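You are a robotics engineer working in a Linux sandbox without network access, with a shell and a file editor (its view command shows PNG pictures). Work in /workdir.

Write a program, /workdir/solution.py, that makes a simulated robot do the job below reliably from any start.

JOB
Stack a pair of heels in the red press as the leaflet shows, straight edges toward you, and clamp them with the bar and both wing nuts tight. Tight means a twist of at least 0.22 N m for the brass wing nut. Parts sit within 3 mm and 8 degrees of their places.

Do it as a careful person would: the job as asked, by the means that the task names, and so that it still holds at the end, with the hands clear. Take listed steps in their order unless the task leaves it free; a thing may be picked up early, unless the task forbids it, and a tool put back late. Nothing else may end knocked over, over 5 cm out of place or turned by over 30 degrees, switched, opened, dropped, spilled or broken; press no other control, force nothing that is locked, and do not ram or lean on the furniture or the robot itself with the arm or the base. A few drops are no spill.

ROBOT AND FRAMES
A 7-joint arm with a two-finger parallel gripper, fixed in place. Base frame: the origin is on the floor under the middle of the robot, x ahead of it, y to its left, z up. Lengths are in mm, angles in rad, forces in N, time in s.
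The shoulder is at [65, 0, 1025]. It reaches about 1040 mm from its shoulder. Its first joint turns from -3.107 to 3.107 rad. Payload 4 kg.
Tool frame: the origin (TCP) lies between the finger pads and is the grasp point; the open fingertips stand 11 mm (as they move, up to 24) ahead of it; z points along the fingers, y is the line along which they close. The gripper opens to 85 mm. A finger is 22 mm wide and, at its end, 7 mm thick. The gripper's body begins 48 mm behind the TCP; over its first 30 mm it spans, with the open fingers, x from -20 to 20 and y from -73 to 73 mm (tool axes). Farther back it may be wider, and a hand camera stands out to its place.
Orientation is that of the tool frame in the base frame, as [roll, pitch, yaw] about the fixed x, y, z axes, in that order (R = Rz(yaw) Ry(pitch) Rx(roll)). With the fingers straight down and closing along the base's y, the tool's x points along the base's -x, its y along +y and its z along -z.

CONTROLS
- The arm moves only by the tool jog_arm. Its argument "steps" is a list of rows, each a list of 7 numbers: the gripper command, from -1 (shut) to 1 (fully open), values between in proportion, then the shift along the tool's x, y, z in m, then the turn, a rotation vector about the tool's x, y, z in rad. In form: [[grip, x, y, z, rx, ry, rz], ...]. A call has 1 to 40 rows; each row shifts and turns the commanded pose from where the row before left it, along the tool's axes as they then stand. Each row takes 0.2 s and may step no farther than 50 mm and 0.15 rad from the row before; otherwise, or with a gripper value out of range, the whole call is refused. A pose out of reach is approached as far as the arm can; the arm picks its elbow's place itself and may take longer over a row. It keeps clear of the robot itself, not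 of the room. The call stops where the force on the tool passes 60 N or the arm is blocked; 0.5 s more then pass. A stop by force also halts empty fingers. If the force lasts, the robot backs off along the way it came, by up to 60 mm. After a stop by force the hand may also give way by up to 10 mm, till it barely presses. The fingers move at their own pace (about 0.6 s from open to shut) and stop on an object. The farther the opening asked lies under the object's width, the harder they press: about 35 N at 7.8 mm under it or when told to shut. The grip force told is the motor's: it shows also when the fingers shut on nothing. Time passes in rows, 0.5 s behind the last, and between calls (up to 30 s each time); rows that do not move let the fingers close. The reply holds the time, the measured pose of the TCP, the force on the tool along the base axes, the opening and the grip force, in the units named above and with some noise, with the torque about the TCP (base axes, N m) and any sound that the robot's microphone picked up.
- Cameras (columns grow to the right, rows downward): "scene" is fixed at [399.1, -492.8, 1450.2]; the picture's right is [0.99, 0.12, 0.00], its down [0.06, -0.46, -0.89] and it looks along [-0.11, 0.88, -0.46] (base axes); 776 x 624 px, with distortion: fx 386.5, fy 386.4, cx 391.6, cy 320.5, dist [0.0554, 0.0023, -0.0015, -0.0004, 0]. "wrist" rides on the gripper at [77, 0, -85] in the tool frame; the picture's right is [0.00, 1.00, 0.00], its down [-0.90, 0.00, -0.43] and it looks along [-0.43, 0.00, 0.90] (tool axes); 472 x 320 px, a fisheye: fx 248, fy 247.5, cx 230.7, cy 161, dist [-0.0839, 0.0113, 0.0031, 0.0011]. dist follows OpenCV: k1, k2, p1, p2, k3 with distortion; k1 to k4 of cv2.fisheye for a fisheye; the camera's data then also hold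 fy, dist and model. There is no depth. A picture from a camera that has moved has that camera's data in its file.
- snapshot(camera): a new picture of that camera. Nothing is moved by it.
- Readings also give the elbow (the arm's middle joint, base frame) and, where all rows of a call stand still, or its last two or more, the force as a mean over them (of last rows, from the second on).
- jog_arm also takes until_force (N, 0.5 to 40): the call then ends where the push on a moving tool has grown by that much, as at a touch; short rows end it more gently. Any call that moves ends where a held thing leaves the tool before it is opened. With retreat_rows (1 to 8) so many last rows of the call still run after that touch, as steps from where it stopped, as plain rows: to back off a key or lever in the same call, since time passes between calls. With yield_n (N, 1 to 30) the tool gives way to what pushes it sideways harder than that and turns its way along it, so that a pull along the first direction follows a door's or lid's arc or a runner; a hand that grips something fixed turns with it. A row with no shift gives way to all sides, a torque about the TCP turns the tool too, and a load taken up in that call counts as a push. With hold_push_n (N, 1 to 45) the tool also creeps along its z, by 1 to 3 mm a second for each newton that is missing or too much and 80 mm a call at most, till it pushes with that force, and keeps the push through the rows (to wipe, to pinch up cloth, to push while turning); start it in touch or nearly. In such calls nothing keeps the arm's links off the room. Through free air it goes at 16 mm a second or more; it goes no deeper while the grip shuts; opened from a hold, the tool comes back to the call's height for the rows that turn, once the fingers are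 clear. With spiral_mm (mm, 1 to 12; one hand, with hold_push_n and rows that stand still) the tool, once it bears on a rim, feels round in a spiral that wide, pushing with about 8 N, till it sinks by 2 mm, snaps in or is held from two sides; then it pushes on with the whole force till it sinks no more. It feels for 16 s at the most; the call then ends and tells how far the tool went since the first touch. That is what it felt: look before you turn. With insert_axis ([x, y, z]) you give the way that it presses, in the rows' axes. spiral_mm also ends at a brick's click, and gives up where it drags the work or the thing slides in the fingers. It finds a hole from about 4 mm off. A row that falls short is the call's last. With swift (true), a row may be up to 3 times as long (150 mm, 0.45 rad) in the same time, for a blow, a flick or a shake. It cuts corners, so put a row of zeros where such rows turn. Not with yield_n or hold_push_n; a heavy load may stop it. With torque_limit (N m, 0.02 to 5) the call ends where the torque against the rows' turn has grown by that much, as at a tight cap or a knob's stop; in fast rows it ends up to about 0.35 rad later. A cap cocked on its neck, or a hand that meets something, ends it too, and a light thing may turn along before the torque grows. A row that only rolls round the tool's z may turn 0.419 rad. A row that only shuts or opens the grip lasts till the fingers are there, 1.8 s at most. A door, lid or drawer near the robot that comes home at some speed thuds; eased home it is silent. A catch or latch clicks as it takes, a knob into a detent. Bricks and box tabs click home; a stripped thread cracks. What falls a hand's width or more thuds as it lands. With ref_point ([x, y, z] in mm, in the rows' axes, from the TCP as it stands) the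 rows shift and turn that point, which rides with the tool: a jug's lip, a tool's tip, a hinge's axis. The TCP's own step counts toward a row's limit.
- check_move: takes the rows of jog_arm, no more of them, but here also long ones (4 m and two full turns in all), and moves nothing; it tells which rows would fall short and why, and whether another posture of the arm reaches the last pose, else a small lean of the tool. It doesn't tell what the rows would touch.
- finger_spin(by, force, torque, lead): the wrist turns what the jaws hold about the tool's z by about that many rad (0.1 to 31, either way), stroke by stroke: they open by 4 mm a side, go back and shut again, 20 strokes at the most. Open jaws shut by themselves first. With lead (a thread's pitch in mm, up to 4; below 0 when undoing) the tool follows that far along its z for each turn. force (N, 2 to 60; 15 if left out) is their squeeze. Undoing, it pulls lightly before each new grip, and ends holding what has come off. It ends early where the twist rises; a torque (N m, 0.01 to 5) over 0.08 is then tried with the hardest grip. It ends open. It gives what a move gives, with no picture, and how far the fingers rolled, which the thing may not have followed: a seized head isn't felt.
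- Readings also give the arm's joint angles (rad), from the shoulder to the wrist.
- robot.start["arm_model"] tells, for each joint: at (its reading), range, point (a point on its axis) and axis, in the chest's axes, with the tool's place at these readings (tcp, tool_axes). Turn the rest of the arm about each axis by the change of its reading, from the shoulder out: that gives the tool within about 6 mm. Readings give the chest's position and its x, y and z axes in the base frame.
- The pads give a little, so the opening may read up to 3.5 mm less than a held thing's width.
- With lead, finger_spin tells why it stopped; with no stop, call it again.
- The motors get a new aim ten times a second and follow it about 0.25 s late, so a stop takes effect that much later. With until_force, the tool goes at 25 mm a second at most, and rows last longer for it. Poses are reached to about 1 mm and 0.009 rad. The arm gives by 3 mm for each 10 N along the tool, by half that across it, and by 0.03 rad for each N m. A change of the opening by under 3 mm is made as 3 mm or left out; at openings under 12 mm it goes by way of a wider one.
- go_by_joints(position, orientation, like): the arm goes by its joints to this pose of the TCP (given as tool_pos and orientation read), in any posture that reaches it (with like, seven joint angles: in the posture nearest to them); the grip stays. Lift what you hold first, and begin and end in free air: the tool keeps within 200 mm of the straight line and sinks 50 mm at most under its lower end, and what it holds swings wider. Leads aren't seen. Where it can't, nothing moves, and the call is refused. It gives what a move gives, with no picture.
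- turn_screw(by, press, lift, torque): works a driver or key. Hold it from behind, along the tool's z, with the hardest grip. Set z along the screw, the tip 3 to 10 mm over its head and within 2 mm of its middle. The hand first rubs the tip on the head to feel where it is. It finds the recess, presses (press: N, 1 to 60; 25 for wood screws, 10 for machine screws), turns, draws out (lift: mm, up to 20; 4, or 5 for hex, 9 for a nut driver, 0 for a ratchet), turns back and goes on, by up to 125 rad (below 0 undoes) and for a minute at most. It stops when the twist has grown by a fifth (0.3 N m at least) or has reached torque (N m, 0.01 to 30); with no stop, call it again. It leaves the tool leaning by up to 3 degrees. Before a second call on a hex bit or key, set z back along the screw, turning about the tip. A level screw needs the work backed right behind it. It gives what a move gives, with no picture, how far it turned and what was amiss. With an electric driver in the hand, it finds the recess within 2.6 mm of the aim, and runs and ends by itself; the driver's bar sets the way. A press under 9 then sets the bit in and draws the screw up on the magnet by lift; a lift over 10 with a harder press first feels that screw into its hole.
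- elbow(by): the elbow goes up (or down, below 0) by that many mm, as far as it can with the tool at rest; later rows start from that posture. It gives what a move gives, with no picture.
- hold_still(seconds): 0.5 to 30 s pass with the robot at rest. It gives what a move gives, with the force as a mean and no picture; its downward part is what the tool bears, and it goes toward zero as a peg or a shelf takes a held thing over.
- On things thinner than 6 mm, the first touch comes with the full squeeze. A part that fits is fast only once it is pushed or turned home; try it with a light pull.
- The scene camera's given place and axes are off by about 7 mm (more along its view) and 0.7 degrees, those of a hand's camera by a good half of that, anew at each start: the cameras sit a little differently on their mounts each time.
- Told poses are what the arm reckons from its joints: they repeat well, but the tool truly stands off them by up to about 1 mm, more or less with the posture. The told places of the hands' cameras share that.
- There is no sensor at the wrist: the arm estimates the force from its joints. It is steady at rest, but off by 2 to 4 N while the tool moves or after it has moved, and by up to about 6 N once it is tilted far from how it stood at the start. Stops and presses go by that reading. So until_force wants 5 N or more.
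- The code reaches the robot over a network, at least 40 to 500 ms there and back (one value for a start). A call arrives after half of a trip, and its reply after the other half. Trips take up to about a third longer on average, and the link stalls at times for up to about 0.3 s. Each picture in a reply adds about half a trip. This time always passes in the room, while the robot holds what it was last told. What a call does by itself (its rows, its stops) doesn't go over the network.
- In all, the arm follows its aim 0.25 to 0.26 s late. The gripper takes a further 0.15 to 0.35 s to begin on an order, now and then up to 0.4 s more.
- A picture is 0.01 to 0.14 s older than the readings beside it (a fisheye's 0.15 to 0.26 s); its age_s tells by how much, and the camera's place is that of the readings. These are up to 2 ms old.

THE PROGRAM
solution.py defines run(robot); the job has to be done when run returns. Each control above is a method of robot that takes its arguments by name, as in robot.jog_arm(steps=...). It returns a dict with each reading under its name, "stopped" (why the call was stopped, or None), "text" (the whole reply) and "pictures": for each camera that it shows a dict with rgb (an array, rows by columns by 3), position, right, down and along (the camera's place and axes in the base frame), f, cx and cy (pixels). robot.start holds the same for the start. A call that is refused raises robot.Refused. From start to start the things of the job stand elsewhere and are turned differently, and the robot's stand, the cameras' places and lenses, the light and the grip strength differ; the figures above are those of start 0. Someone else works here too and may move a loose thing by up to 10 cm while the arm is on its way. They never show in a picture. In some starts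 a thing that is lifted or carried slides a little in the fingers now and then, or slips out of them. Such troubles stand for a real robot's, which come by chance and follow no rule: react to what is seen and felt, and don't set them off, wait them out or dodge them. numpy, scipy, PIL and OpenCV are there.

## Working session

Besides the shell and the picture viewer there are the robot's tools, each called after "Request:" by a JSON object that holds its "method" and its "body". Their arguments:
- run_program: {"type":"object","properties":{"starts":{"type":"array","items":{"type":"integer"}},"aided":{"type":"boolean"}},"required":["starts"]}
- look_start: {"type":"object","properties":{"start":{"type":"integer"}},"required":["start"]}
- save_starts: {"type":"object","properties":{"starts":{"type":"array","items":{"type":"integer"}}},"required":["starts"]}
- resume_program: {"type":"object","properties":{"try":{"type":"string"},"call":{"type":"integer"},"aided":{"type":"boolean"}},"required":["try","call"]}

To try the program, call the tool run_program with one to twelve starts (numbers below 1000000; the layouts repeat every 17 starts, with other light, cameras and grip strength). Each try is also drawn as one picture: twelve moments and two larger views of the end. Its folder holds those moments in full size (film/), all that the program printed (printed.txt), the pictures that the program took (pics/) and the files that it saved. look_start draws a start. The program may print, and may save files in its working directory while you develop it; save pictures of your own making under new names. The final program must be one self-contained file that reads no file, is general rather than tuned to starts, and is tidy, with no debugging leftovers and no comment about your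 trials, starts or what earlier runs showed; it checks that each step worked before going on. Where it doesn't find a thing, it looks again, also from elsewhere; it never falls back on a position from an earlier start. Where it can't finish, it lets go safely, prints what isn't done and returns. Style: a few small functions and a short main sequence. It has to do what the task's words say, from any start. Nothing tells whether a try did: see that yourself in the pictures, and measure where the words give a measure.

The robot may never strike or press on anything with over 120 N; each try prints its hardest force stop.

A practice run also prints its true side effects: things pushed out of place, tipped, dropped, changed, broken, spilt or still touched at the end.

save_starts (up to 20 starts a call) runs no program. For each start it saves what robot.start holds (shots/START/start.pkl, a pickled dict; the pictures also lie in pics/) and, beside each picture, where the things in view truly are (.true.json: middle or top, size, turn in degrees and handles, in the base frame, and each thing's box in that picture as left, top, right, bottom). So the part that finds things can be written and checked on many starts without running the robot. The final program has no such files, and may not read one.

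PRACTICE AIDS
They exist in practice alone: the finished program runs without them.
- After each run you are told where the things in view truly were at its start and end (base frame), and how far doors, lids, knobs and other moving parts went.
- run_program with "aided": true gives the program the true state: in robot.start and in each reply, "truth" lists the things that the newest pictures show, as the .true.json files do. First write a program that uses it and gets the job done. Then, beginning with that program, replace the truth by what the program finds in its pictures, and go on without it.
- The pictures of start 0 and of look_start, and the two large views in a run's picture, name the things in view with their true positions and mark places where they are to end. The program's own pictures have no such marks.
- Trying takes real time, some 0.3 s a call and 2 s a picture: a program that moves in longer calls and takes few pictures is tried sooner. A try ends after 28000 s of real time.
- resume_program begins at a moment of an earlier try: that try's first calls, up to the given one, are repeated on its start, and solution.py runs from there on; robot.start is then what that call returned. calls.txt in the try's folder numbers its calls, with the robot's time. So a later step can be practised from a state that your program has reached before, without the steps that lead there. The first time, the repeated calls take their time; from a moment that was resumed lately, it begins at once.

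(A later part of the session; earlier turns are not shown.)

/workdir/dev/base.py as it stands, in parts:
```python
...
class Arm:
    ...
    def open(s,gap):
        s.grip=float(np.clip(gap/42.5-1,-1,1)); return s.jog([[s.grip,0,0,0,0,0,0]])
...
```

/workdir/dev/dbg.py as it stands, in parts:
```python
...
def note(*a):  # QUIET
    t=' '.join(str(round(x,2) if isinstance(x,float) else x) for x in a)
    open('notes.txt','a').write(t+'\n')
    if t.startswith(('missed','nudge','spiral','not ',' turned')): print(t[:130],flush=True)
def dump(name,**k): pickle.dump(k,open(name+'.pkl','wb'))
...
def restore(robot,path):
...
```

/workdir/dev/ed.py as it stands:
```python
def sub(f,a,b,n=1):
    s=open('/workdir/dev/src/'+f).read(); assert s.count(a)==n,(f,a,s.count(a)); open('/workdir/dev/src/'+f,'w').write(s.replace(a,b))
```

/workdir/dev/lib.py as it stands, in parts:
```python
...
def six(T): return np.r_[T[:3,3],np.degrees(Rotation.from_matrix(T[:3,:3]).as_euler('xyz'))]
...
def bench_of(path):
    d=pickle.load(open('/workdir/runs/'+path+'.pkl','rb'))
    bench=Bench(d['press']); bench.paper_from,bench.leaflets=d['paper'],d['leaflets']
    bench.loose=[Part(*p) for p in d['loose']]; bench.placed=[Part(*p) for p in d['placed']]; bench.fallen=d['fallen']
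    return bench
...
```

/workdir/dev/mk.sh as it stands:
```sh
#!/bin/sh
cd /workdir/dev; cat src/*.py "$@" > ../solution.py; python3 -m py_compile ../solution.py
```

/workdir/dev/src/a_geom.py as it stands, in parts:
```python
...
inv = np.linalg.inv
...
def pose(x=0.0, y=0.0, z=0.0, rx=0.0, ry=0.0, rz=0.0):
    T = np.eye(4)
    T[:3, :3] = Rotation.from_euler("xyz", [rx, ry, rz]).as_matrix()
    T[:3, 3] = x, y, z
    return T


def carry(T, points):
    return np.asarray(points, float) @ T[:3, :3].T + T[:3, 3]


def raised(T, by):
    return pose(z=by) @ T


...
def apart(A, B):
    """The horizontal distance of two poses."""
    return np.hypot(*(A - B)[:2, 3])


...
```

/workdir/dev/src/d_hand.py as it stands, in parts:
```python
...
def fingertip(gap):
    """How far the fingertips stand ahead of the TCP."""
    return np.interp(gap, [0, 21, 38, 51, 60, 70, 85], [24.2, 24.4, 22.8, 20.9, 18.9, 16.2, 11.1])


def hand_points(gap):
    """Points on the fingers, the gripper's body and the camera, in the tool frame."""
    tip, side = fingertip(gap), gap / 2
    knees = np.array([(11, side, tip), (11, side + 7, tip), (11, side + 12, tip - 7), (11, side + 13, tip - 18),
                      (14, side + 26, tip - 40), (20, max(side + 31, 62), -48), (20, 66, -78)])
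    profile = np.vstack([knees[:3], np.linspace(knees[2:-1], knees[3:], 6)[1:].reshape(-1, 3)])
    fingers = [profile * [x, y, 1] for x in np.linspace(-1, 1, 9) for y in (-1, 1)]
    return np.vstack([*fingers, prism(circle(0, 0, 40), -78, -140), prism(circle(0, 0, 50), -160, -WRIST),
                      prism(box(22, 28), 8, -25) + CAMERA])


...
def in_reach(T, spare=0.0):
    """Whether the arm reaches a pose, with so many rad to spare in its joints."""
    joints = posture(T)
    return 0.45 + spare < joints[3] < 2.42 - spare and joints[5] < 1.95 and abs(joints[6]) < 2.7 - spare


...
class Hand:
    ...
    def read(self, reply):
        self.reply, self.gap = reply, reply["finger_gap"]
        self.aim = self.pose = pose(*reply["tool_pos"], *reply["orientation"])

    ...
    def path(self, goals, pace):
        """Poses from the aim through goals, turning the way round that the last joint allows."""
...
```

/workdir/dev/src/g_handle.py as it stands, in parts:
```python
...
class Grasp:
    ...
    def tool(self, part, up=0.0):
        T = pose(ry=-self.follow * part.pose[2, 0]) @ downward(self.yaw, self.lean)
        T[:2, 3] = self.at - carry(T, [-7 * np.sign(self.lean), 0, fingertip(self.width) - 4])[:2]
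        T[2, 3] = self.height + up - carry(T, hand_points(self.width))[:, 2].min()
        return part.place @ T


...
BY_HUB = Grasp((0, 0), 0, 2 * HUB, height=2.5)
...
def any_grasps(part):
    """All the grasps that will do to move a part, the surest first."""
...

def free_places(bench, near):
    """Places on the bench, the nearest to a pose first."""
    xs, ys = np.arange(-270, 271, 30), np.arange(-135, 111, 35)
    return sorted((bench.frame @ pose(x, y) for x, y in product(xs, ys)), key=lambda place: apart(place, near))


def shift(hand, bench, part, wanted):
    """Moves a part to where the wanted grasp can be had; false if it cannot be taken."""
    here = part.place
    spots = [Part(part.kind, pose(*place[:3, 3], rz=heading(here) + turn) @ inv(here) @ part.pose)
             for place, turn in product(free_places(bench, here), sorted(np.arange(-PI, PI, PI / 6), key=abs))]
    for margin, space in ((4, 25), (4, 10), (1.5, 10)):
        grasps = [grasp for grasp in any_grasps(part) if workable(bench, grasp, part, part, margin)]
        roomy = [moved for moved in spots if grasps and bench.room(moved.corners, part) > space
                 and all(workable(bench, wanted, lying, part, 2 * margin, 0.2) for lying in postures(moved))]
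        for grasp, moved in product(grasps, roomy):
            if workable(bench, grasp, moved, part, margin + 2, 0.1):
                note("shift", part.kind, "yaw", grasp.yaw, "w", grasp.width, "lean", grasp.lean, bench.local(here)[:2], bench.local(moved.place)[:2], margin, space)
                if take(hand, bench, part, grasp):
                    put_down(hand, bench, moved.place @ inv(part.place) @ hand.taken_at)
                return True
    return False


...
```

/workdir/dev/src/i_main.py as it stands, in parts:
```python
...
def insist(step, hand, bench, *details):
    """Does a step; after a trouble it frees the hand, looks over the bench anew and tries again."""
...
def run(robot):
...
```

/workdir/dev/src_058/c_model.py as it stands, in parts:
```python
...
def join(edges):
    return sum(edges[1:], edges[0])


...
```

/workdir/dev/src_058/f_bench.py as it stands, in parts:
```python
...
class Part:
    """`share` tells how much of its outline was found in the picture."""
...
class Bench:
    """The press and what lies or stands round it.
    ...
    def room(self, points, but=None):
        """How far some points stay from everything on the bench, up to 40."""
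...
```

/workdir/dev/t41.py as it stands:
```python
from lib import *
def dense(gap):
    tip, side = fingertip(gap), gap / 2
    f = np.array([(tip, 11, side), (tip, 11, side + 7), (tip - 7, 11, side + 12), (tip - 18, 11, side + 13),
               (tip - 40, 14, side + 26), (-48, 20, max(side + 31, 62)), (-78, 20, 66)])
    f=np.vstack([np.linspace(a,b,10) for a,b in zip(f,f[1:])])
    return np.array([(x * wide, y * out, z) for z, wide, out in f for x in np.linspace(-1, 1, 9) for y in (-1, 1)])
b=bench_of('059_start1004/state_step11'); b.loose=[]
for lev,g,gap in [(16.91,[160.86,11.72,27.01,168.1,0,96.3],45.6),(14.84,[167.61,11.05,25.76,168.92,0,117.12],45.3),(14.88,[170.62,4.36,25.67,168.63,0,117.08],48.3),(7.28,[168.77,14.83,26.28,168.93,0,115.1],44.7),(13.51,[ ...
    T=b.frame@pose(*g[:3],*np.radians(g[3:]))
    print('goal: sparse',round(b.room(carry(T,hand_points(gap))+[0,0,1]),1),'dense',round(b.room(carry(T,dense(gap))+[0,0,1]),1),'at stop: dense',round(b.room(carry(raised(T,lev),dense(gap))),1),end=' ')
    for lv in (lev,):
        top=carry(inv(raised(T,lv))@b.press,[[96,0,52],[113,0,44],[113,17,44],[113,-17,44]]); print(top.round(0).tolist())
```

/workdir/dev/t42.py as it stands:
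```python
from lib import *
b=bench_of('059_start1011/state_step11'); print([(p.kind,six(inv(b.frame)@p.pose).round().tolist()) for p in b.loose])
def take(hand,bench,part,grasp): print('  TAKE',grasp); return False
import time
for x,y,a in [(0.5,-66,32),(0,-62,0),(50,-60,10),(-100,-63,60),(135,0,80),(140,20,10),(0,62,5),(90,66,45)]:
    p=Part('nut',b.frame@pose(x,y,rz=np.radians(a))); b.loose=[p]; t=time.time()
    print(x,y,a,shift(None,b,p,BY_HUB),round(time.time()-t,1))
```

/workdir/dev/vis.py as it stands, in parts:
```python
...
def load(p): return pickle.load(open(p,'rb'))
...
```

```bash
cd /workdir/dev && sed -i 's/^import time/import time, lib; lib.take=take/' t42.py && python3 t42.py; nproc; (for s in 0 1 2 3; do python3 t35.py $s 2 > /tmp/mc$s.txt 2>&1 & done; wait; cat /tmp/mc[0-3].txt)
```

```text
[('nut', [1.0, -66.0, -0.0, 0.0, 0.0, 33.0])]
shift nut yaw 4.71238898038469 w 38 lean 0 [  0.5 -66. ] [ -60. -100.] 1.5 10
  TAKE Grasp(at=(0, 0), yaw=4.71238898038469, width=38, lean=0, height=14, play=10, follow=0.0, doubt=4.5)
0.5 -66 32 True 4.8
shift nut yaw 4.71238898038469 w 38 lean 0.3 [  0. -62.] [ -60. -100.] 4 25
  TAKE Grasp(at=(0, 0), yaw=4.71238898038469, width=38, lean=0.3, height=14, play=10, follow=0.0, doubt=4.5)
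0 -62 0 True 4.1
shift nut yaw 4.71238898038469 w 38 lean 0 [ 50. -60.] [150. -65.] 1.5 10
  TAKE Grasp(at=(0, 0), yaw=4.71238898038469, width=38, lean=0, height=14, play=10, follow=0.0, doubt=4.5)
50 -60 10 True 4.9
shift nut yaw 4.71238898038469 w 38 lean 0.3 [-100.  -63.] [ -90. -100.] 1.5 10
  TAKE Grasp(at=(0, 0), yaw=4.71238898038469, width=38, lean=0.3, height=14, play=5, follow=0.0, doubt=4.5)
-100 -63 60 True 5.0
shift nut yaw 4.71238898038469 w 38 lean 0.3 [135.  -0.] [180.   5.] 4 25
  TAKE Grasp(at=(0, 0), yaw=4.71238898038469, width=38, lean=0.3, height=14, play=10, follow=0.0, doubt=4.5)
135 0 80 True 4.2
shift nut yaw 3.141592653589793 w 17.0 lean 0.3 [140.  20.] [180.   5.] 4 25
  TAKE Grasp(at=(0, 0), yaw=3.141592653589793, width=17.0, lean=0.3, height=2.5, play=5, follow=0.0, doubt=4.5)
140 20 10 True 4.0
shift nut yaw 4.71238898038469 w 38 lean 0.3 [ 0. 62.] [ -0. 110.] 4 25
  TAKE Grasp(at=(0, 0), yaw=4.71238898038469, width=38, lean=0.3, height=14, play=10, follow=0.0, doubt=4.5)
0 62 5 True 4.2
shift nut yaw 1.5707963267948966 w 38 lean 0 [90. 66.] [ 90. 110.] 1.5 10
  TAKE Grasp(at=(0, 0), yaw=1.5707963267948966, width=38, lean=0, height=14, play=10, follow=0.0, doubt=4.5)
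90 66 45 True 5.2
2
Still running in the background as job /tmp/bash_jobs.1000/e514b1107487 (pid 12288).
```

```bash
sleep 240; cat /tmp/mc[0-3].txt; ls /tmp/bash_jobs.1000/e514b1107487; ps aux | grep t35 | head
```

```text
[0, 1, 2, 3, 4, 5, 6, 7, 8, 9, 10, 11, 12, 13, 14, 15, 16]
14 049_start116/state_step0 nudge nut 1 [([-70.0, -71.0, 153.0], 451)]
14 049_start116/state_step0 nudge nut 1 [([-70.0, -71.0, 153.0], 451)]
15 049_start117/state_step0 nudge nut 1 [([-83.0, -64.0, -169.0], 533)]
15 049_start117/state_step0 nudge nut 1 [([-83.0, -64.0, -169.0], 533)]
14 049_start116/state_step0 nudge nut 1 [([-70.0, -71.0, 153.0], 451)]
14 049_start116/state_step0 nudge nut 1 [([-70.0, -71.0, 153.0], 451)]
15 049_start117/state_step0 nudge nut 1 [([-83.0, -64.0, -169.0], 533)]
14 049_start116/state_step0 nudge nut 1 [([-70.0, -71.0, 153.0], 451)]
pid
stderr
stdout
waiter
agent    12327  0.0  0.0   4320  2664 ?        S    21:21   0:00 grep t35
```

```bash
cd /workdir/dev && kill -- -$(cat /tmp/bash_jobs.1000/e514b1107487/pid) 2>/dev/null; for r in 059_start1000 059_start1001; do sed -n '/KEEP step9 /,/KEEP step13/p' ../runs/$r/notes.txt | grep "^shift\|^took\|^stand\|KEEP\|^not\|^miss" | cut -c1-130; done; cat > t43.py <<'EOF'
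from lib import *
import lib,time
lib.note=lambda *a:None
for f in ['/tmp/mc_0_14_0.pkl','/tmp/mc_0_15_0.pkl']:
    press,leaf,loose,placed,kind,side=pickle.load(open(f,'rb'))
    b=Bench(press); b.leaflets=leaf; b.loose=[Part(*p) for p in loose]; allp=[Part(*p) for p in placed]; p=b.loose[0]
    print(six(inv(b.frame)@p.pose))
    for n in (10,9,8,0):
        b.placed=allp[:n]; res=[]
        for g in any_grasps(p):
            T=g.tool(p)
            if in_reach(T) and in_reach(raised(T,110)):
                res.append((round(b.room(np.vstack([carry(raised(T,up),hand_points(g.width+g.play)) for up in (0,12)]),p),1),g.at,round(g.yaw,2),g.width,g.lean,g.play))
        print(n,sorted(res,reverse=True)[:3])
EOF
python3 t43.py
```

```text
KEEP step9 252 442.0
shift nut yaw 0 w 21 lean 0.3 [-69.91 -69.83] [ -60. -100.] 1.5 10
took nut level -0.69 gap 20.1 21 at [-75. -78.   9.  90.   4. 147.] 472.6
not workable nut [-68.08 -94.46   8.48  90.    21.14 118.88]
shift nut yaw 3.14 w 21 lean 0 [-59.32 -89.63] [ -60. -100.] 4 25
took nut level 1.1 gap 14.8 21 at [-68. -95.   7.  90.  17. 118.] 513.6
took nut level -0.34 gap 38.0 38 at [-66. -98.   8.  90.  20. 111.] 542.5
stand [-180. -100.] 3.14 0.01 [50, 50, 50, 50, 50, 50, 50, 50, 50, 50] [-0.53 -0.53  3.61 21.85  1.22 82.34] 554.5
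took nut level -0.03 gap 16.7 17.0 at [-181. -101.   -0.    0.    0.   83.] 581.0
KEEP step10 327 604.1
KEEP step11 394 746.8
shift nut yaw 4.71 w 38 lean 0 [ 205.12 -154.79] [ 210. -135.] 4 25
took nut level -0.45 gap 38.0 38 at [ 207. -145.    9.   90.    0.   -7.] 776.3
took nut level 0.17 gap 38.0 38 at [ 200. -132.    8.   90.  -19.   54.] 807.9
stand [ 180. -135.] 0 0.0 [50, 50, 50, 50, 50, 50, 50, 50, 50, 50] [  1.06  -0.2    3.27  22.    -1.13 -83.29] 825.8
took nut level 0.04 gap 16.7 17.0 at [ 180. -135.   -0.    0.    0.  -84.] 848.3
KEEP step12 454 871.8
KEEP step13 524 1019.2
KEEP step9 303 586.3
took nut level -0.6 gap 38.0 38 at [269. -45.   9.  90.   1. 133.] 608.5
stand [ 180. -100.] 0 0.0 [50, 50, 50, 50, 50, 50, 50, 50, 50, 50] [  0.2   -0.1    3.34  21.58   1.33 -90.45] 623.6
took nut level 0.03 gap 16.7 17.0 at [186. -99.  -0.   0.   0. -86.] 648.2
KEEP step10 345 674.6
KEEP step11 412 819.6
shift nut yaw 1.57 w 38 lean -0.3 [-83.38 -63.81] [ -90. -100.] 4 25
took nut level -0.82 gap 38.0 38 at [ -81.  -73.    9.   90.   -1. -170.] 847.4
took nut level -0.26 gap 38.0 38 at [ -91. -110.    8.   90.   19. -172.] 873.2
stand [  -0. -135.] 3.14 0.0 [50, 50, 50, 50, 50, 50, 50, 50, 50, 50] [-0.1   0.42  3.12 21.42  1.7  82.58] 887.6
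took nut level 0.2 gap 16.7 17.0 at [  -0. -133.   -0.    0.    0.   83.] 912.1
KEEP step12 471 937.3
KEEP step13 541 1098.9
[-74.79 -79.62   8.5   90.     8.06 152.81]
10 [(np.float64(0.1), (-10, 0), 3.14, 21, 0.55, 5), (np.float64(-0.5), (0, 0), 4.71, 38, 0.3, 5), (np.float64(-0.5), (0, 0), 1.57, 38, -0.3, 5)]
9 [(np.float64(0.1), (-10, 0), 3.14, 21, 0.55, 5), (np.float64(-0.5), (0, 0), 4.71, 38, 0.3, 5), (np.float64(-0.5), (0, 0), 1.57, 38, -0.3, 5)]
8 [(np.float64(0.1), (-10, 0), 3.14, 21, 0.55, 5), (np.float64(-0.1), (-10, 0), 3.14, 21, -0.3, 5), (np.float64(-0.1), (-10, 0), 0, 21, 0.3, 5)]
0 [(np.float64(0.1), (-10, 0), 3.14, 21, 0.55, 5), (np.float64(-0.1), (-10, 0), 3.14, 21, -0.3, 5), (np.float64(-0.1), (-10, 0), 0, 21, 0.3, 5)]
[ -81.61  -73.39    8.5    90.     -1.14 -169.18]
10 [(np.float64(1.1), (0, 0), 1.57, 38, -0.3, 5), (np.float64(0.4), (0, 0), 1.57, 38, -0.3, 10), (np.float64(-2.7), (0, -4.5), 1.57, 38, -0.3, 10)]
9 [(np.float64(1.1), (0, 0), 1.57, 38, -0.3, 5), (np.float64(0.4), (0, 0), 1.57, 38, -0.3, 10), (np.float64(-2.7), (0, -4.5), 1.57, 38, -0.3, 10)]
8 [(np.float64(1.1), (0, 0), 1.57, 38, -0.3, 5), (np.float64(0.4), (0, 0), 1.57, 38, -0.3, 10), (np.float64(-2.7), (0, -4.5), 1.57, 38, -0.3, 10)]
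0 [(np.float64(1.1), (0, 0), 1.57, 38, -0.3, 5), (np.float64(0.4), (0, 0), 1.57, 38, -0.3, 10), (np.float64(-2.7), (0, -4.5), 1.57, 38, -0.3, 10)]
```

```bash
cd /workdir/dev && sed -i 's/knees\[:3\], np.linspace(knees\[2:-1\], knees\[3:\], 6)/knees[:4], np.linspace(knees[3:-1], knees[4:], 6)/' src/d_hand.py && python3 t43.py && python3 t41.py | cut -c1-60; python3 - <<'EOF'
import sys; sys.path.insert(0,'/workdir/dev')
from lib import *
import cProfile, pstats, lib
lib.note=lambda *a:None
lib.take=lambda *a:False
b=bench_of('059_start1011/state_step11'); p=b.loose[0]
cProfile.run('shift(None,b,p,BY_HUB)','/tmp/prof'); pstats.Stats('/tmp/prof').sort_stats('cumtime').print_stats(12)
EOF
```

```text
[-74.79 -79.62   8.5   90.     8.06 152.81]
10 [(np.float64(0.6), (0, 0), 4.71, 38, 0.3, 5), (np.float64(0.6), (0, 0), 1.57, 38, -0.3, 5), (np.float64(0.1), (-10, 0), 3.14, 21, 0.55, 5)]
9 [(np.float64(0.6), (0, 0), 4.71, 38, 0.3, 5), (np.float64(0.6), (0, 0), 1.57, 38, -0.3, 5), (np.float64(0.1), (-10, 0), 3.14, 21, 0.55, 5)]
8 [(np.float64(1.0), (0, 0), 4.71, 38, 0.3, 5), (np.float64(1.0), (0, 0), 1.57, 38, -0.3, 5), (np.float64(0.1), (-10, 0), 3.14, 21, 0.55, 5)]
0 [(np.float64(1.0), (0, 0), 4.71, 38, 0.3, 5), (np.float64(1.0), (0, 0), 1.57, 38, -0.3, 5), (np.float64(0.8), (-10, 0), 3.14, 21, -0.3, 5)]
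[ -81.61  -73.39    8.5    90.     -1.14 -169.18]
10 [(np.float64(2.4), (0, 0), 1.57, 38, -0.3, 5), (np.float64(1.8), (0, 0), 1.57, 38, -0.3, 10), (np.float64(-2.0), (0, -4.5), 1.57, 38, -0.3, 5)]
9 [(np.float64(2.4), (0, 0), 1.57, 38, -0.3, 5), (np.float64(1.8), (0, 0), 1.57, 38, -0.3, 10), (np.float64(-2.0), (0, -4.5), 1.57, 38, -0.3, 5)]
8 [(np.float64(2.4), (0, 0), 1.57, 38, -0.3, 5), (np.float64(1.8), (0, 0), 1.57, 38, -0.3, 10), (np.float64(-2.0), (0, -4.5), 1.57, 38, -0.3, 5)]
0 [(np.float64(2.4), (0, 0), 1.57, 38, -0.3, 5), (np.float64(1.8), (0, 0), 1.57, 38, -0.3, 10), (np.float64(-2.0), (0, -4.5), 1.57, 38, -0.3, 5)]
goal: sparse -3.7 dense -4.9 at stop: dense -3.5 [[-5.0, -60
goal: sparse -4.0 dense -5.2 at stop: dense -0.2 [[23.0, -63
goal: sparse -4.4 dense -5.6 at stop: dense 0.2 [[30.0, -62.
goal: sparse -3.5 dense -4.7 at stop: dense -2.9 [[17.0, -65
goal: sparse -3.2 dense -4.3 at stop: dense -0.7 [[6.0, -69.
Fri Jan  1 21:21:44 2027    /tmp/prof

         2286782 function calls (2286774 primitive calls) in 5.696 seconds

   Ordered by: cumulative time
   List reduced from 122 to 12 due to restriction <12>

   ncalls  tottime  percall  cumtime  percall filename:lineno(function)
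        1    0.000    0.000    5.698    5.698 {built-in method builtins.exec}
        1    0.000    0.000    5.698    5.698 <string>:1(<module>)
        1    0.024    0.024    5.697    5.697 /workdir/dev/src/g_handle.py:169(shift)
     2716    0.680    0.000    3.821    0.001 /workdir/dev/src/f_bench.py:103(room)
     1515    0.021    0.000    3.331    0.002 /workdir/dev/src/g_handle.py:63(workable)
     1298    0.002    0.000    2.771    0.002 {built-in method builtins.all}
     2596    0.004    0.000    2.770    0.001 /workdir/dev/src/g_handle.py:177(<genexpr>)
     8873    1.706    0.000    1.886    0.000 /workdir/dev/src/f_bench.py:76(distance)
     4545    0.200    0.000    1.041    0.000 /workdir/dev/src/d_hand.py:15(hand_points)
   235212    0.953    0.000    0.953    0.000 {method 'reduce' of 'numpy.ufunc' objects}
     1515    0.026    0.000    0.647    0.000 /workdir/dev/src/g_handle.py:17(tool)
```

```bash
cd /workdir/dev && cat > t44.py <<'EOF'
from lib import *
def old(gap):
    tip, side = fingertip(gap), gap / 2
    fingers = [(tip, 11, side), (tip, 11, side + 7), (tip - 7, 11, side + 12), (tip - 18, 11, side + 13),
               (tip - 40, 14, side + 26), (-48, 20, max(side + 31, 62)), (-78, 20, 66)]
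    return np.array([(x * wide, y * out, z) for z, wide, out in fingers for x in np.linspace(-1, 1, 9) for y in (-1, 1)])
for st in ['059_start1001/state_step11','049_start117/state_step0','059_start1000/state_step9','049_start116/state_step0']:
    b=bench_of(st); p=min([p for p in b.loose if p.kind=='nut'],key=lambda p:apart(p.pose,b.frame)); print(st,six(inv(b.frame)@p.pose))
    res=[]
    for g in any_grasps(p):
        T=g.tool(p)
        if in_reach(T) and in_reach(raised(T,110)):
            r=[round(float(b.room(np.vstack([carry(raised(T,up),f(g.width+g.play)) for up in (0,12)]),p)),1) for f in (old,hand_points)]
            res.append((r,g.at,round(g.yaw,2),g.width,g.lean,g.play))
    print('  ',sorted(res,reverse=True)[:3])
EOF
python3 t44.py
```

```text
059_start1001/state_step11 [ -82.    -73.72    8.48   90.      2.26 -172.06]
   [([4.3, 4.3], (0, 0), 1.57, 38, -0.3, 5), ([3.8, 3.8], (0, 0), 1.57, 38, -0.3, 10), ([-0.1, -0.1], (0, -4.5), 1.57, 38, -0.3, 5)]
049_start117/state_step0 [ -81.61  -73.39    8.5    90.     -1.14 -169.18]
   [([2.4, 2.4], (0, 0), 1.57, 38, -0.3, 5), ([1.8, 1.8], (0, 0), 1.57, 38, -0.3, 10), ([-2.0, -2.0], (0, -4.5), 1.57, 38, -0.3, 5)]
059_start1000/state_step9 [-75.61 -78.04   8.49  90.     0.52 145.2 ]
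   [([2.2, 0.6], (-10, 0), 3.14, 21, -0.3, 5), ([2.2, 0.6], (-10, 0), 0, 21, 0.3, 5), ([1.9, -4.3], (-10, 0), 0, 21, 0.55, 5)]
049_start116/state_step0 [-74.79 -79.62   8.5   90.     8.06 152.81]
   [([1.0, 1.0], (0, 0), 4.71, 38, 0.3, 5), ([1.0, 1.0], (0, 0), 1.57, 38, -0.3, 5), ([0.8, 0.8], (-10, 0), 3.14, 21, -0.3, 5)]
```

```bash
cd /workdir/dev && cat > e28.py <<'EOF'

CASES={'059_start1011/state_step11':[(start_nut,1)],'059_start1004/state_step11':[(start_nut,1)],
       '059_start1000/state_step9':[(start_nut,-1),(start_nut,1)]}
def run(robot):
    def off(k): return np.linalg.norm(pickle.load(open('/workdir/runs/'+k+'.pkl','rb'))['aim'][:3,3]-robot.start['tool_pos'])
    k=min(CASES,key=off); print(k,off(k))
    hand,bench=restore(robot,k)
    for step,*d in CASES[k]:
        insist(step,hand,bench,*d)
    print(''.join(l[:130].rstrip()+'\n' for l in open('notes.txt') if l.startswith(('shift','took','stand','nudge','not','miss','pulled'))))
EOF
./mk.sh dbg.py e28.py
```

```text
(no output)
```

Request:
{"method": "resume_program", "body": {"try": "059_start1011", "call": 516}}

```text
start 1011: the program ran to its end; ended at 1325 s after 44 calls; force stops 0; side effects: none; picture: runs/060_start1011/film.png
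truly, at the start (base frame, mm): cream heel lift middle [571.0, 147.0, 744.0], turned -26.0 degrees; cream heel lift middle [411.0, -111.0, 744.0], turned -177.0 degrees; orange heel lift middle [310.0, -70.0, 744.0], turned 32.0 degrees; orange heel lift middle [576.0, 264.0, 744.0], turned 96.0 degrees; brown heel lift middle [369.0, 82.0, 744.0], turned -62.0 degrees; brown heel lift middle [443.0, -198.0, 744.0], turned -160.0 degrees; black top piece middle [523.0, -106.0, 744.0], turned -112.0 degrees; black top piece middle [442.0, 326.0, 744.0], turned 88.0 degrees; press bar middle [287.0, 267.0, 746.0], turned -90.0 degrees; brass wing nut middle [325.0, -1.0, 748.0], turned -169.0 degrees; brass wing nut middle [392.0, 174.0, 748.0], turned 48.0 degrees; heel leaflet middle [742.0, 105.0, 873.0], turned -90.0 degrees
truly, at the end (base frame, mm): cream heel lift middle [471.0, 144.0, 756.0], turned -90.0 degrees; cream heel lift middle [470.0, 66.0, 756.0], turned -90.0 degrees; orange heel lift middle [469.0, 65.0, 764.0], turned -90.0 degrees; orange heel lift middle [470.0, 144.0, 764.0], turned -90.0 degrees; brown heel lift middle [469.0, 144.0, 772.0], turned -90.0 degrees; brown heel lift middle [470.0, 65.0, 772.0], turned -90.0 degrees; black top piece middle [469.0, 144.0, 780.0], turned -90.0 degrees; black top piece middle [468.0, 65.0, 780.0], turned -90.0 degrees; press bar middle [468.0, 105.0, 790.0], turned -90.0 degrees; brass wing nut middle [468.0, 201.0, 807.0], turned -48.0 degrees; brass wing nut middle [468.0, 9.0, 813.0], turned 43.0 degrees; heel leaflet middle [742.0, 105.0, 873.0], turned -90.0 degrees
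059_start1011/state_step11 1.2578648618647414
shift nut yaw 4.71 w 38 lean 0 [  0.52 -65.98] [ -60. -100.] 1.5 10
took nut level 0.0 gap 38.0 38 at [  1. -66.  -0.   0.   0.  32.] 1262.9
took nut level -1.14 gap 16.7 17.0 at [ -61. -100.   -0.    0.    0.   33.] 1295.1
pulled 0.0 [2.5, 1.1, 0.6] stopped in row 9: the force on the tool changed by
```

Request:
{"method": "resume_program", "body": {"try": "059_start1004", "call": 499}}

```text
start 1004: the program ran to its end; ended at 2228 s after 555 calls; force stops 0; side effects: none; picture: runs/061_start1004/film.png
truly, at the start (base frame, mm): cream heel lift middle [280.0, 457.0, 744.0], turned 15.0 degrees; cream heel lift middle [501.0, 158.0, 744.0], turned -153.0 degrees; orange heel lift middle [359.0, 328.0, 744.0], turned 46.0 degrees; orange heel lift middle [193.0, 548.0, 744.0], turned 84.0 degrees; brown heel lift middle [185.0, 397.0, 744.0], turned -105.0 degrees; brown heel lift middle [733.0, 232.0, 744.0], turned 29.0 degrees; black top piece middle [641.0, 289.0, 744.0], turned 154.0 degrees; black top piece middle [538.0, 415.0, 744.0], turned -8.0 degrees; press bar middle [299.0, 262.0, 746.0], turned -48.0 degrees; brass wing nut middle [368.0, 534.0, 748.0], turned -127.0 degrees; brass wing nut middle [541.0, 261.0, 748.0], turned 142.0 degrees
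truly, at the end (base frame, mm): cream heel lift middle [408.0, 399.0, 756.0], turned -45.0 degrees; cream heel lift middle [463.0, 344.0, 756.0], turned -45.0 degrees; orange heel lift middle [407.0, 399.0, 764.0], turned -45.0 degrees; orange heel lift middle [463.0, 344.0, 764.0], turned -45.0 degrees; brown heel lift middle [406.0, 399.0, 772.0], turned -45.0 degrees; brown heel lift middle [462.0, 343.0, 772.0], turned -45.0 degrees; black top piece middle [461.0, 343.0, 780.0], turned -45.0 degrees; black top piece middle [406.0, 398.0, 780.0], turned -45.0 degrees; press bar middle [433.0, 370.0, 790.0], turned 135.0 degrees; brass wing nut middle [366.0, 438.0, 806.0], turned -48.0 degrees; brass wing nut middle [501.0, 302.0, 813.0], turned 57.0 degrees; heel leaflet middle [628.0, 566.0, 873.0], turned -46.0 degrees
 179.   -1.    8.   90.   20. -163.] 1584.5
not workable nut [ 179.47   -2.07    8.49   90.      4.01 -148.26]
shift nut yaw 0 w 21 lean 0 [174.21   6.44] [180.   5.] 4 25
took nut level -1.08 gap 14.1 21 at [ 180.   -2.    8.   90.   20. -145.] 1631.5
not workable nut [ 177.09   -1.17   12.31  119.22    7.54 -162.56]
shift nut yaw 0 w 21 lean 0 [175.09   7.35] [180.   5.] 4 25
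took nut level -0.95 gap 13.5 21 at [ 179.   -2.    8.   90.   20. -159.] 1677.3
not workable nut [ 177.56   -2.33   12.31  119.22    7.64 -146.11]
shift nut yaw 0 w 21 lean 0 [172.85   5.22] [180.   5.] 4 25
took nut level -1.14 gap 14.7 21 at [ 179.   -3.    8.   90.   20. -144.] 1772.6
not workable nut [ 177.97   -0.25   12.3   119.22    5.73 -151.85]
shift nut yaw 0 w 21 lean 0 [174.28   7.68] [180.   5.] 4 25
took nut level -1.07 gap 14.1 21 at [ 179.   -1.    8.   90.   20. -149.] 1818.8
not workable nut [ 177.23   -1.3     8.49   90.      4.43 -163.94]
shift nut yaw 0 w 21 lean 0 [174.47   8.31] [180.   5.] 4 25
took nut level -1.16 gap 13.5 21 at [ 178.   -1.    9.   90.   20. -161.] 1864.1
not workable nut [ 177.21   -2.88   12.31  119.22    8.42 -150.25]
shift nut yaw 0 w 21 lean 0 [173.5    5.05] [180.   5.] 4 25
took nut level -0.8 gap 14.7 21 at [ 179.   -4.    8.   90.   20. -147.] 1912.4
not workable nut [ 176.8     1.81   12.31  119.22    6.42 -157.88]
shift nut yaw 0 w 21 lean 0 [174.02  10.1 ] [180.   5.] 4 25
took nut level -0.96 gap 14.7 21 at [ 178.    1.    8.   90.   20. -154.] 1959.4
not workable nut [ 176.94    1.78   12.31  119.22    5.49 -165.43]
shift nut yaw 0 w 21 lean 0 [173.82  10.67] [180.   5.] 4 25
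took nut level -1.15 gap 14.4 21 at [ 178.    1.    8.   90.   20. -163.] 2049.1
not workable nut [ 177.14   -0.91    8.9    94.4    16.9  -167.22]
shift nut yaw 0 w 21 lean 0 [175.16   8.86] [180.   5.] 4 25
took nut level -0.9 gap 15.3 21 at [ 178.   -0.    8.   90.   20. -166.] 2096.0
not workable nut [ 180.29    1.57   12.31  119.22    4.74 -141.35]
shift nut yaw 1.57 w 38 lean 0 [175.16   8.64] [180.   5.] 4 25
took nut level -0.98 gap 38.1 38 at [ 182.    1.    8.   90.   20. -137.] 2142.1
took nut level -0.78 gap 38.4 38 at [ 190.    0.    8.   90.   21. -110.] 2168.2
stand [ 180. -135.] 0 0.01 [50, 50, 50, 50, 50, 50, 50, 50, 50, 50] [  0.58   0.81   2.27  21.5    2.   -98.28] 2180.5
took nut level -0.81 gap 16.8 17.0 at [ 184. -136.   -0.    0.    0.  -99.] 2205.4
pulled 0.1 [-1.1, -2.6, -2.9] stopped in row 11: the force on the tool changed b
```

Request:
{"method": "resume_program", "body": {"try": "059_start1000", "call": 252}}

```text
start 1000: the program ran to its end; ended at 685 s after 117 calls; force stops 0; side effects: none; picture: runs/062_start1000/film.png
truly, at the start (base frame, mm): cream heel lift middle [212.0, 603.0, 744.0], turned 86.0 degrees; cream heel lift middle [613.0, 102.0, 744.0], turned -116.0 degrees; orange heel lift middle [498.0, 195.0, 744.0], turned 94.0 degrees; orange heel lift middle [250.0, 437.0, 744.0], turned 121.0 degrees; brown heel lift middle [421.0, 502.0, 744.0], turned -140.0 degrees; brown heel lift middle [644.0, 341.0, 744.0], turned -31.0 degrees; black top piece middle [697.0, 250.0, 744.0], turned -49.0 degrees; black top piece middle [351.0, 638.0, 744.0], turned -143.0 degrees; press bar middle [341.0, 278.0, 746.0], turned -45.0 degrees; brass wing nut middle [335.0, 370.0, 748.0], turned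 101.0 degrees; brass wing nut middle [469.0, 115.0, 748.0], turned -51.0 degrees; red lasting pin middle [32.0, 665.0, 764.0], turned -45.0 degrees; red lasting pin middle [56.0, 690.0, 764.0], turned -45.0 degrees; red lasting pin middle [9.0, 688.0, 764.0], turned -45.0 degrees; red lasting pin middle [34.0, 713.0, 764.0], turned -45.0 degrees
truly, at the end (base frame, mm): cream heel lift middle [463.0, 344.0, 756.0], turned -45.0 degrees; cream heel lift middle [408.0, 399.0, 756.0], turned -45.0 degrees; orange heel lift middle [407.0, 398.0, 764.0], turned -45.0 degrees; orange heel lift middle [463.0, 344.0, 764.0], turned -45.0 degrees; brown heel lift middle [407.0, 399.0, 772.0], turned -45.0 degrees; brown heel lift middle [462.0, 343.0, 772.0], turned -45.0 degrees; black top piece middle [406.0, 398.0, 780.0], turned -45.0 degrees; black top piece middle [461.0, 343.0, 780.0], turned -45.0 degrees; press bar middle [434.0, 370.0, 790.0], turned -45.0 degrees; brass wing nut middle [501.0, 302.0, 813.0], turned 65.0 degrees; brass wing nut middle [365.0, 438.0, 814.0], turned -160.0 degrees; heel leaflet middle [639.0, 565.0, 873.0], turned -45.0 degrees
059_start1000/state_step9 0.6403124237432529
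nudge nut [-75.61 -78.04   8.49  90.     0.52 145.2 ] [-35.64 -69.48  26.45 180.     0.    90.03] [-90.64 -69.51  26.45]
shift nut yaw 4.71 w 38 lean 0 [ 205.12 -154.79] [ 210. -135.] 4 25
took nut level -0.54 gap 38.0 38 at [ 206. -144.    9.   90.    0.   -6.] 470.9
took nut level -0.51 gap 38.0 38 at [ 205. -126.    9.   90.   18.   54.] 502.8
stand [ 180. -135.] 0 0.0 [50, 50, 50, 50, 50, 50, 50, 50, 50, 50] [  0.2   -0.62   3.56  21.66   0.6  -97.24] 520.5
took nut level 0.05 gap 16.7 17.0 at [ 184. -135.   -0.    0.    0.  -95.] 543.5
pulled 0.0 [-3.3, -0.2, -0.1] stopped in row 12: the force on the tool changed b
nudge nut [-75.61 -78.04   8.49  90.     0.52 145.2 ] [-35.64 -69.48  26.45 180.     0.    90.03] [-90.64 -69.51  26.45]
took nut level -0.31 gap 38.0 38 at [-124.  -84.    8.   90.   19.  166.] 622.8
stand [ 180. -135.] 0 0.0 [50, 50, 50, 50, 50, 50, 50, 50, 50, 50] [  0.48   0.26   3.69  21.33   2.01 -97.8 ] 638.8
took nut level 0.09 gap 16.7 17.0 at [ 183. -135.   -0.    0.    0.  -96.] 661.9
pulled 0.0 [-2.3, -1.5, -1.3] stopped in row 11: the force on the tool changed b
```

```bash
cd /workdir/dev && cat > /tmp/e.py <<'EOF'
from ed import sub
sub('g_handle.py','''def free_places(bench, near):
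    """Places on the bench, the nearest to a pose first."""
    xs, ys = np.arange(-270, 271, 30), np.arange(-135, 111, 35)
    return sorted((bench.frame @ pose(x, y) for x, y in product(xs, ys)), key=lambda place: apart(place, near))
''','''def free_places(bench, near, away=0.0):
    """Places on the bench, first those that lie about so far away from a pose."""
    places = [bench.frame @ pose(x, y) for x, y in product(range(-270, 271, 30), range(-135, 111, 35))]
    return sorted(places, key=lambda place: abs(apart(place, near) - away))
''')
sub('g_handle.py','free_places(bench, here), sorted','free_places(bench, here, 60), sorted')
EOF
PYTHONPATH=. python3 /tmp/e.py; ./mk.sh dbg.py e28.py
```

```text
(no output)
```

Request:
{"method": "resume_program", "body": {"try": "059_start1004", "call": 499}}

```text
start 1004: the program ran to its end; ended at 1051 s after 72 calls; force stops 0; side effects: none; picture: runs/063_start1004/film.png
truly, at the start (base frame, mm): cream heel lift middle [280.0, 457.0, 744.0], turned 15.0 degrees; cream heel lift middle [501.0, 158.0, 744.0], turned -153.0 degrees; orange heel lift middle [359.0, 328.0, 744.0], turned 46.0 degrees; orange heel lift middle [193.0, 548.0, 744.0], turned 84.0 degrees; brown heel lift middle [185.0, 397.0, 744.0], turned -105.0 degrees; brown heel lift middle [733.0, 232.0, 744.0], turned 29.0 degrees; black top piece middle [641.0, 289.0, 744.0], turned 154.0 degrees; black top piece middle [538.0, 415.0, 744.0], turned -8.0 degrees; press bar middle [299.0, 262.0, 746.0], turned -48.0 degrees; brass wing nut middle [368.0, 534.0, 748.0], turned -127.0 degrees; brass wing nut middle [541.0, 261.0, 748.0], turned 142.0 degrees
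truly, at the end (base frame, mm): cream heel lift middle [408.0, 399.0, 756.0], turned -45.0 degrees; cream heel lift middle [463.0, 344.0, 756.0], turned -45.0 degrees; orange heel lift middle [407.0, 399.0, 764.0], turned -45.0 degrees; orange heel lift middle [463.0, 344.0, 764.0], turned -45.0 degrees; brown heel lift middle [407.0, 399.0, 772.0], turned -45.0 degrees; brown heel lift middle [463.0, 343.0, 772.0], turned -45.0 degrees; black top piece middle [461.0, 343.0, 780.0], turned -45.0 degrees; black top piece middle [406.0, 398.0, 780.0], turned -45.0 degrees; press bar middle [433.0, 371.0, 790.0], turned 135.0 degrees; brass wing nut middle [366.0, 438.0, 806.0], turned -48.0 degrees; brass wing nut middle [501.0, 302.0, 813.0], turned 55.0 degrees; heel leaflet middle [628.0, 566.0, 873.0], turned -46.0 degrees
059_start1004/state_step11 0.6482492655329694
shift nut yaw 0 w 21 lean 0 [152.06  -2.46] [210.   5.] 4 25
took nut level -1.25 gap 14.4 21 at [ 154.  -13.    9.   90.    2. -173.] 951.8
took nut level -0.95 gap 38.4 38 at [208.   0.   8.  90. -21. 153.] 980.7
stand [ 180. -135.] 0 0.01 [50, 50, 50, 50, 50, 50, 50, 50, 50, 50] [ -0.74   1.     2.86  21.39  -2.66 -82.64] 995.6
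took nut level 0.21 gap 16.8 17.0 at [ 185. -133.   -1.    0.   -1.  -81.] 1019.4
pulled 0.0 [-0.7, -1.9, -2.8] stopped in row 12: the force on the tool changed b
```

```bash
cd /workdir/dev && sed -i "s/,' turned')): print/,)): print/" dbg.py && cp -r src src_064 && ./mk.sh dbg.py && cat > chk.py <<'EOF'
import sys,glob,re
for run in sorted(glob.glob('/workdir/runs/'+sys.argv[1]+'_start*')):
    L=open(run+'/notes.txt').read().split('\n')
    t=[l.split()[3:] for l in L if l.startswith(' turned')][-2:]
    z=[re.findall(r'-?\d+\.?\d*',l.split('[')[1])[2] for l in L if l.startswith('nut ')][-2:]
    print(run[-9:],'shifts',sum(l.startswith('shift') for l in L),'nut z',z,'last twists',[x[-3:] for x in t])
EOF
```

```text
(no output)
```

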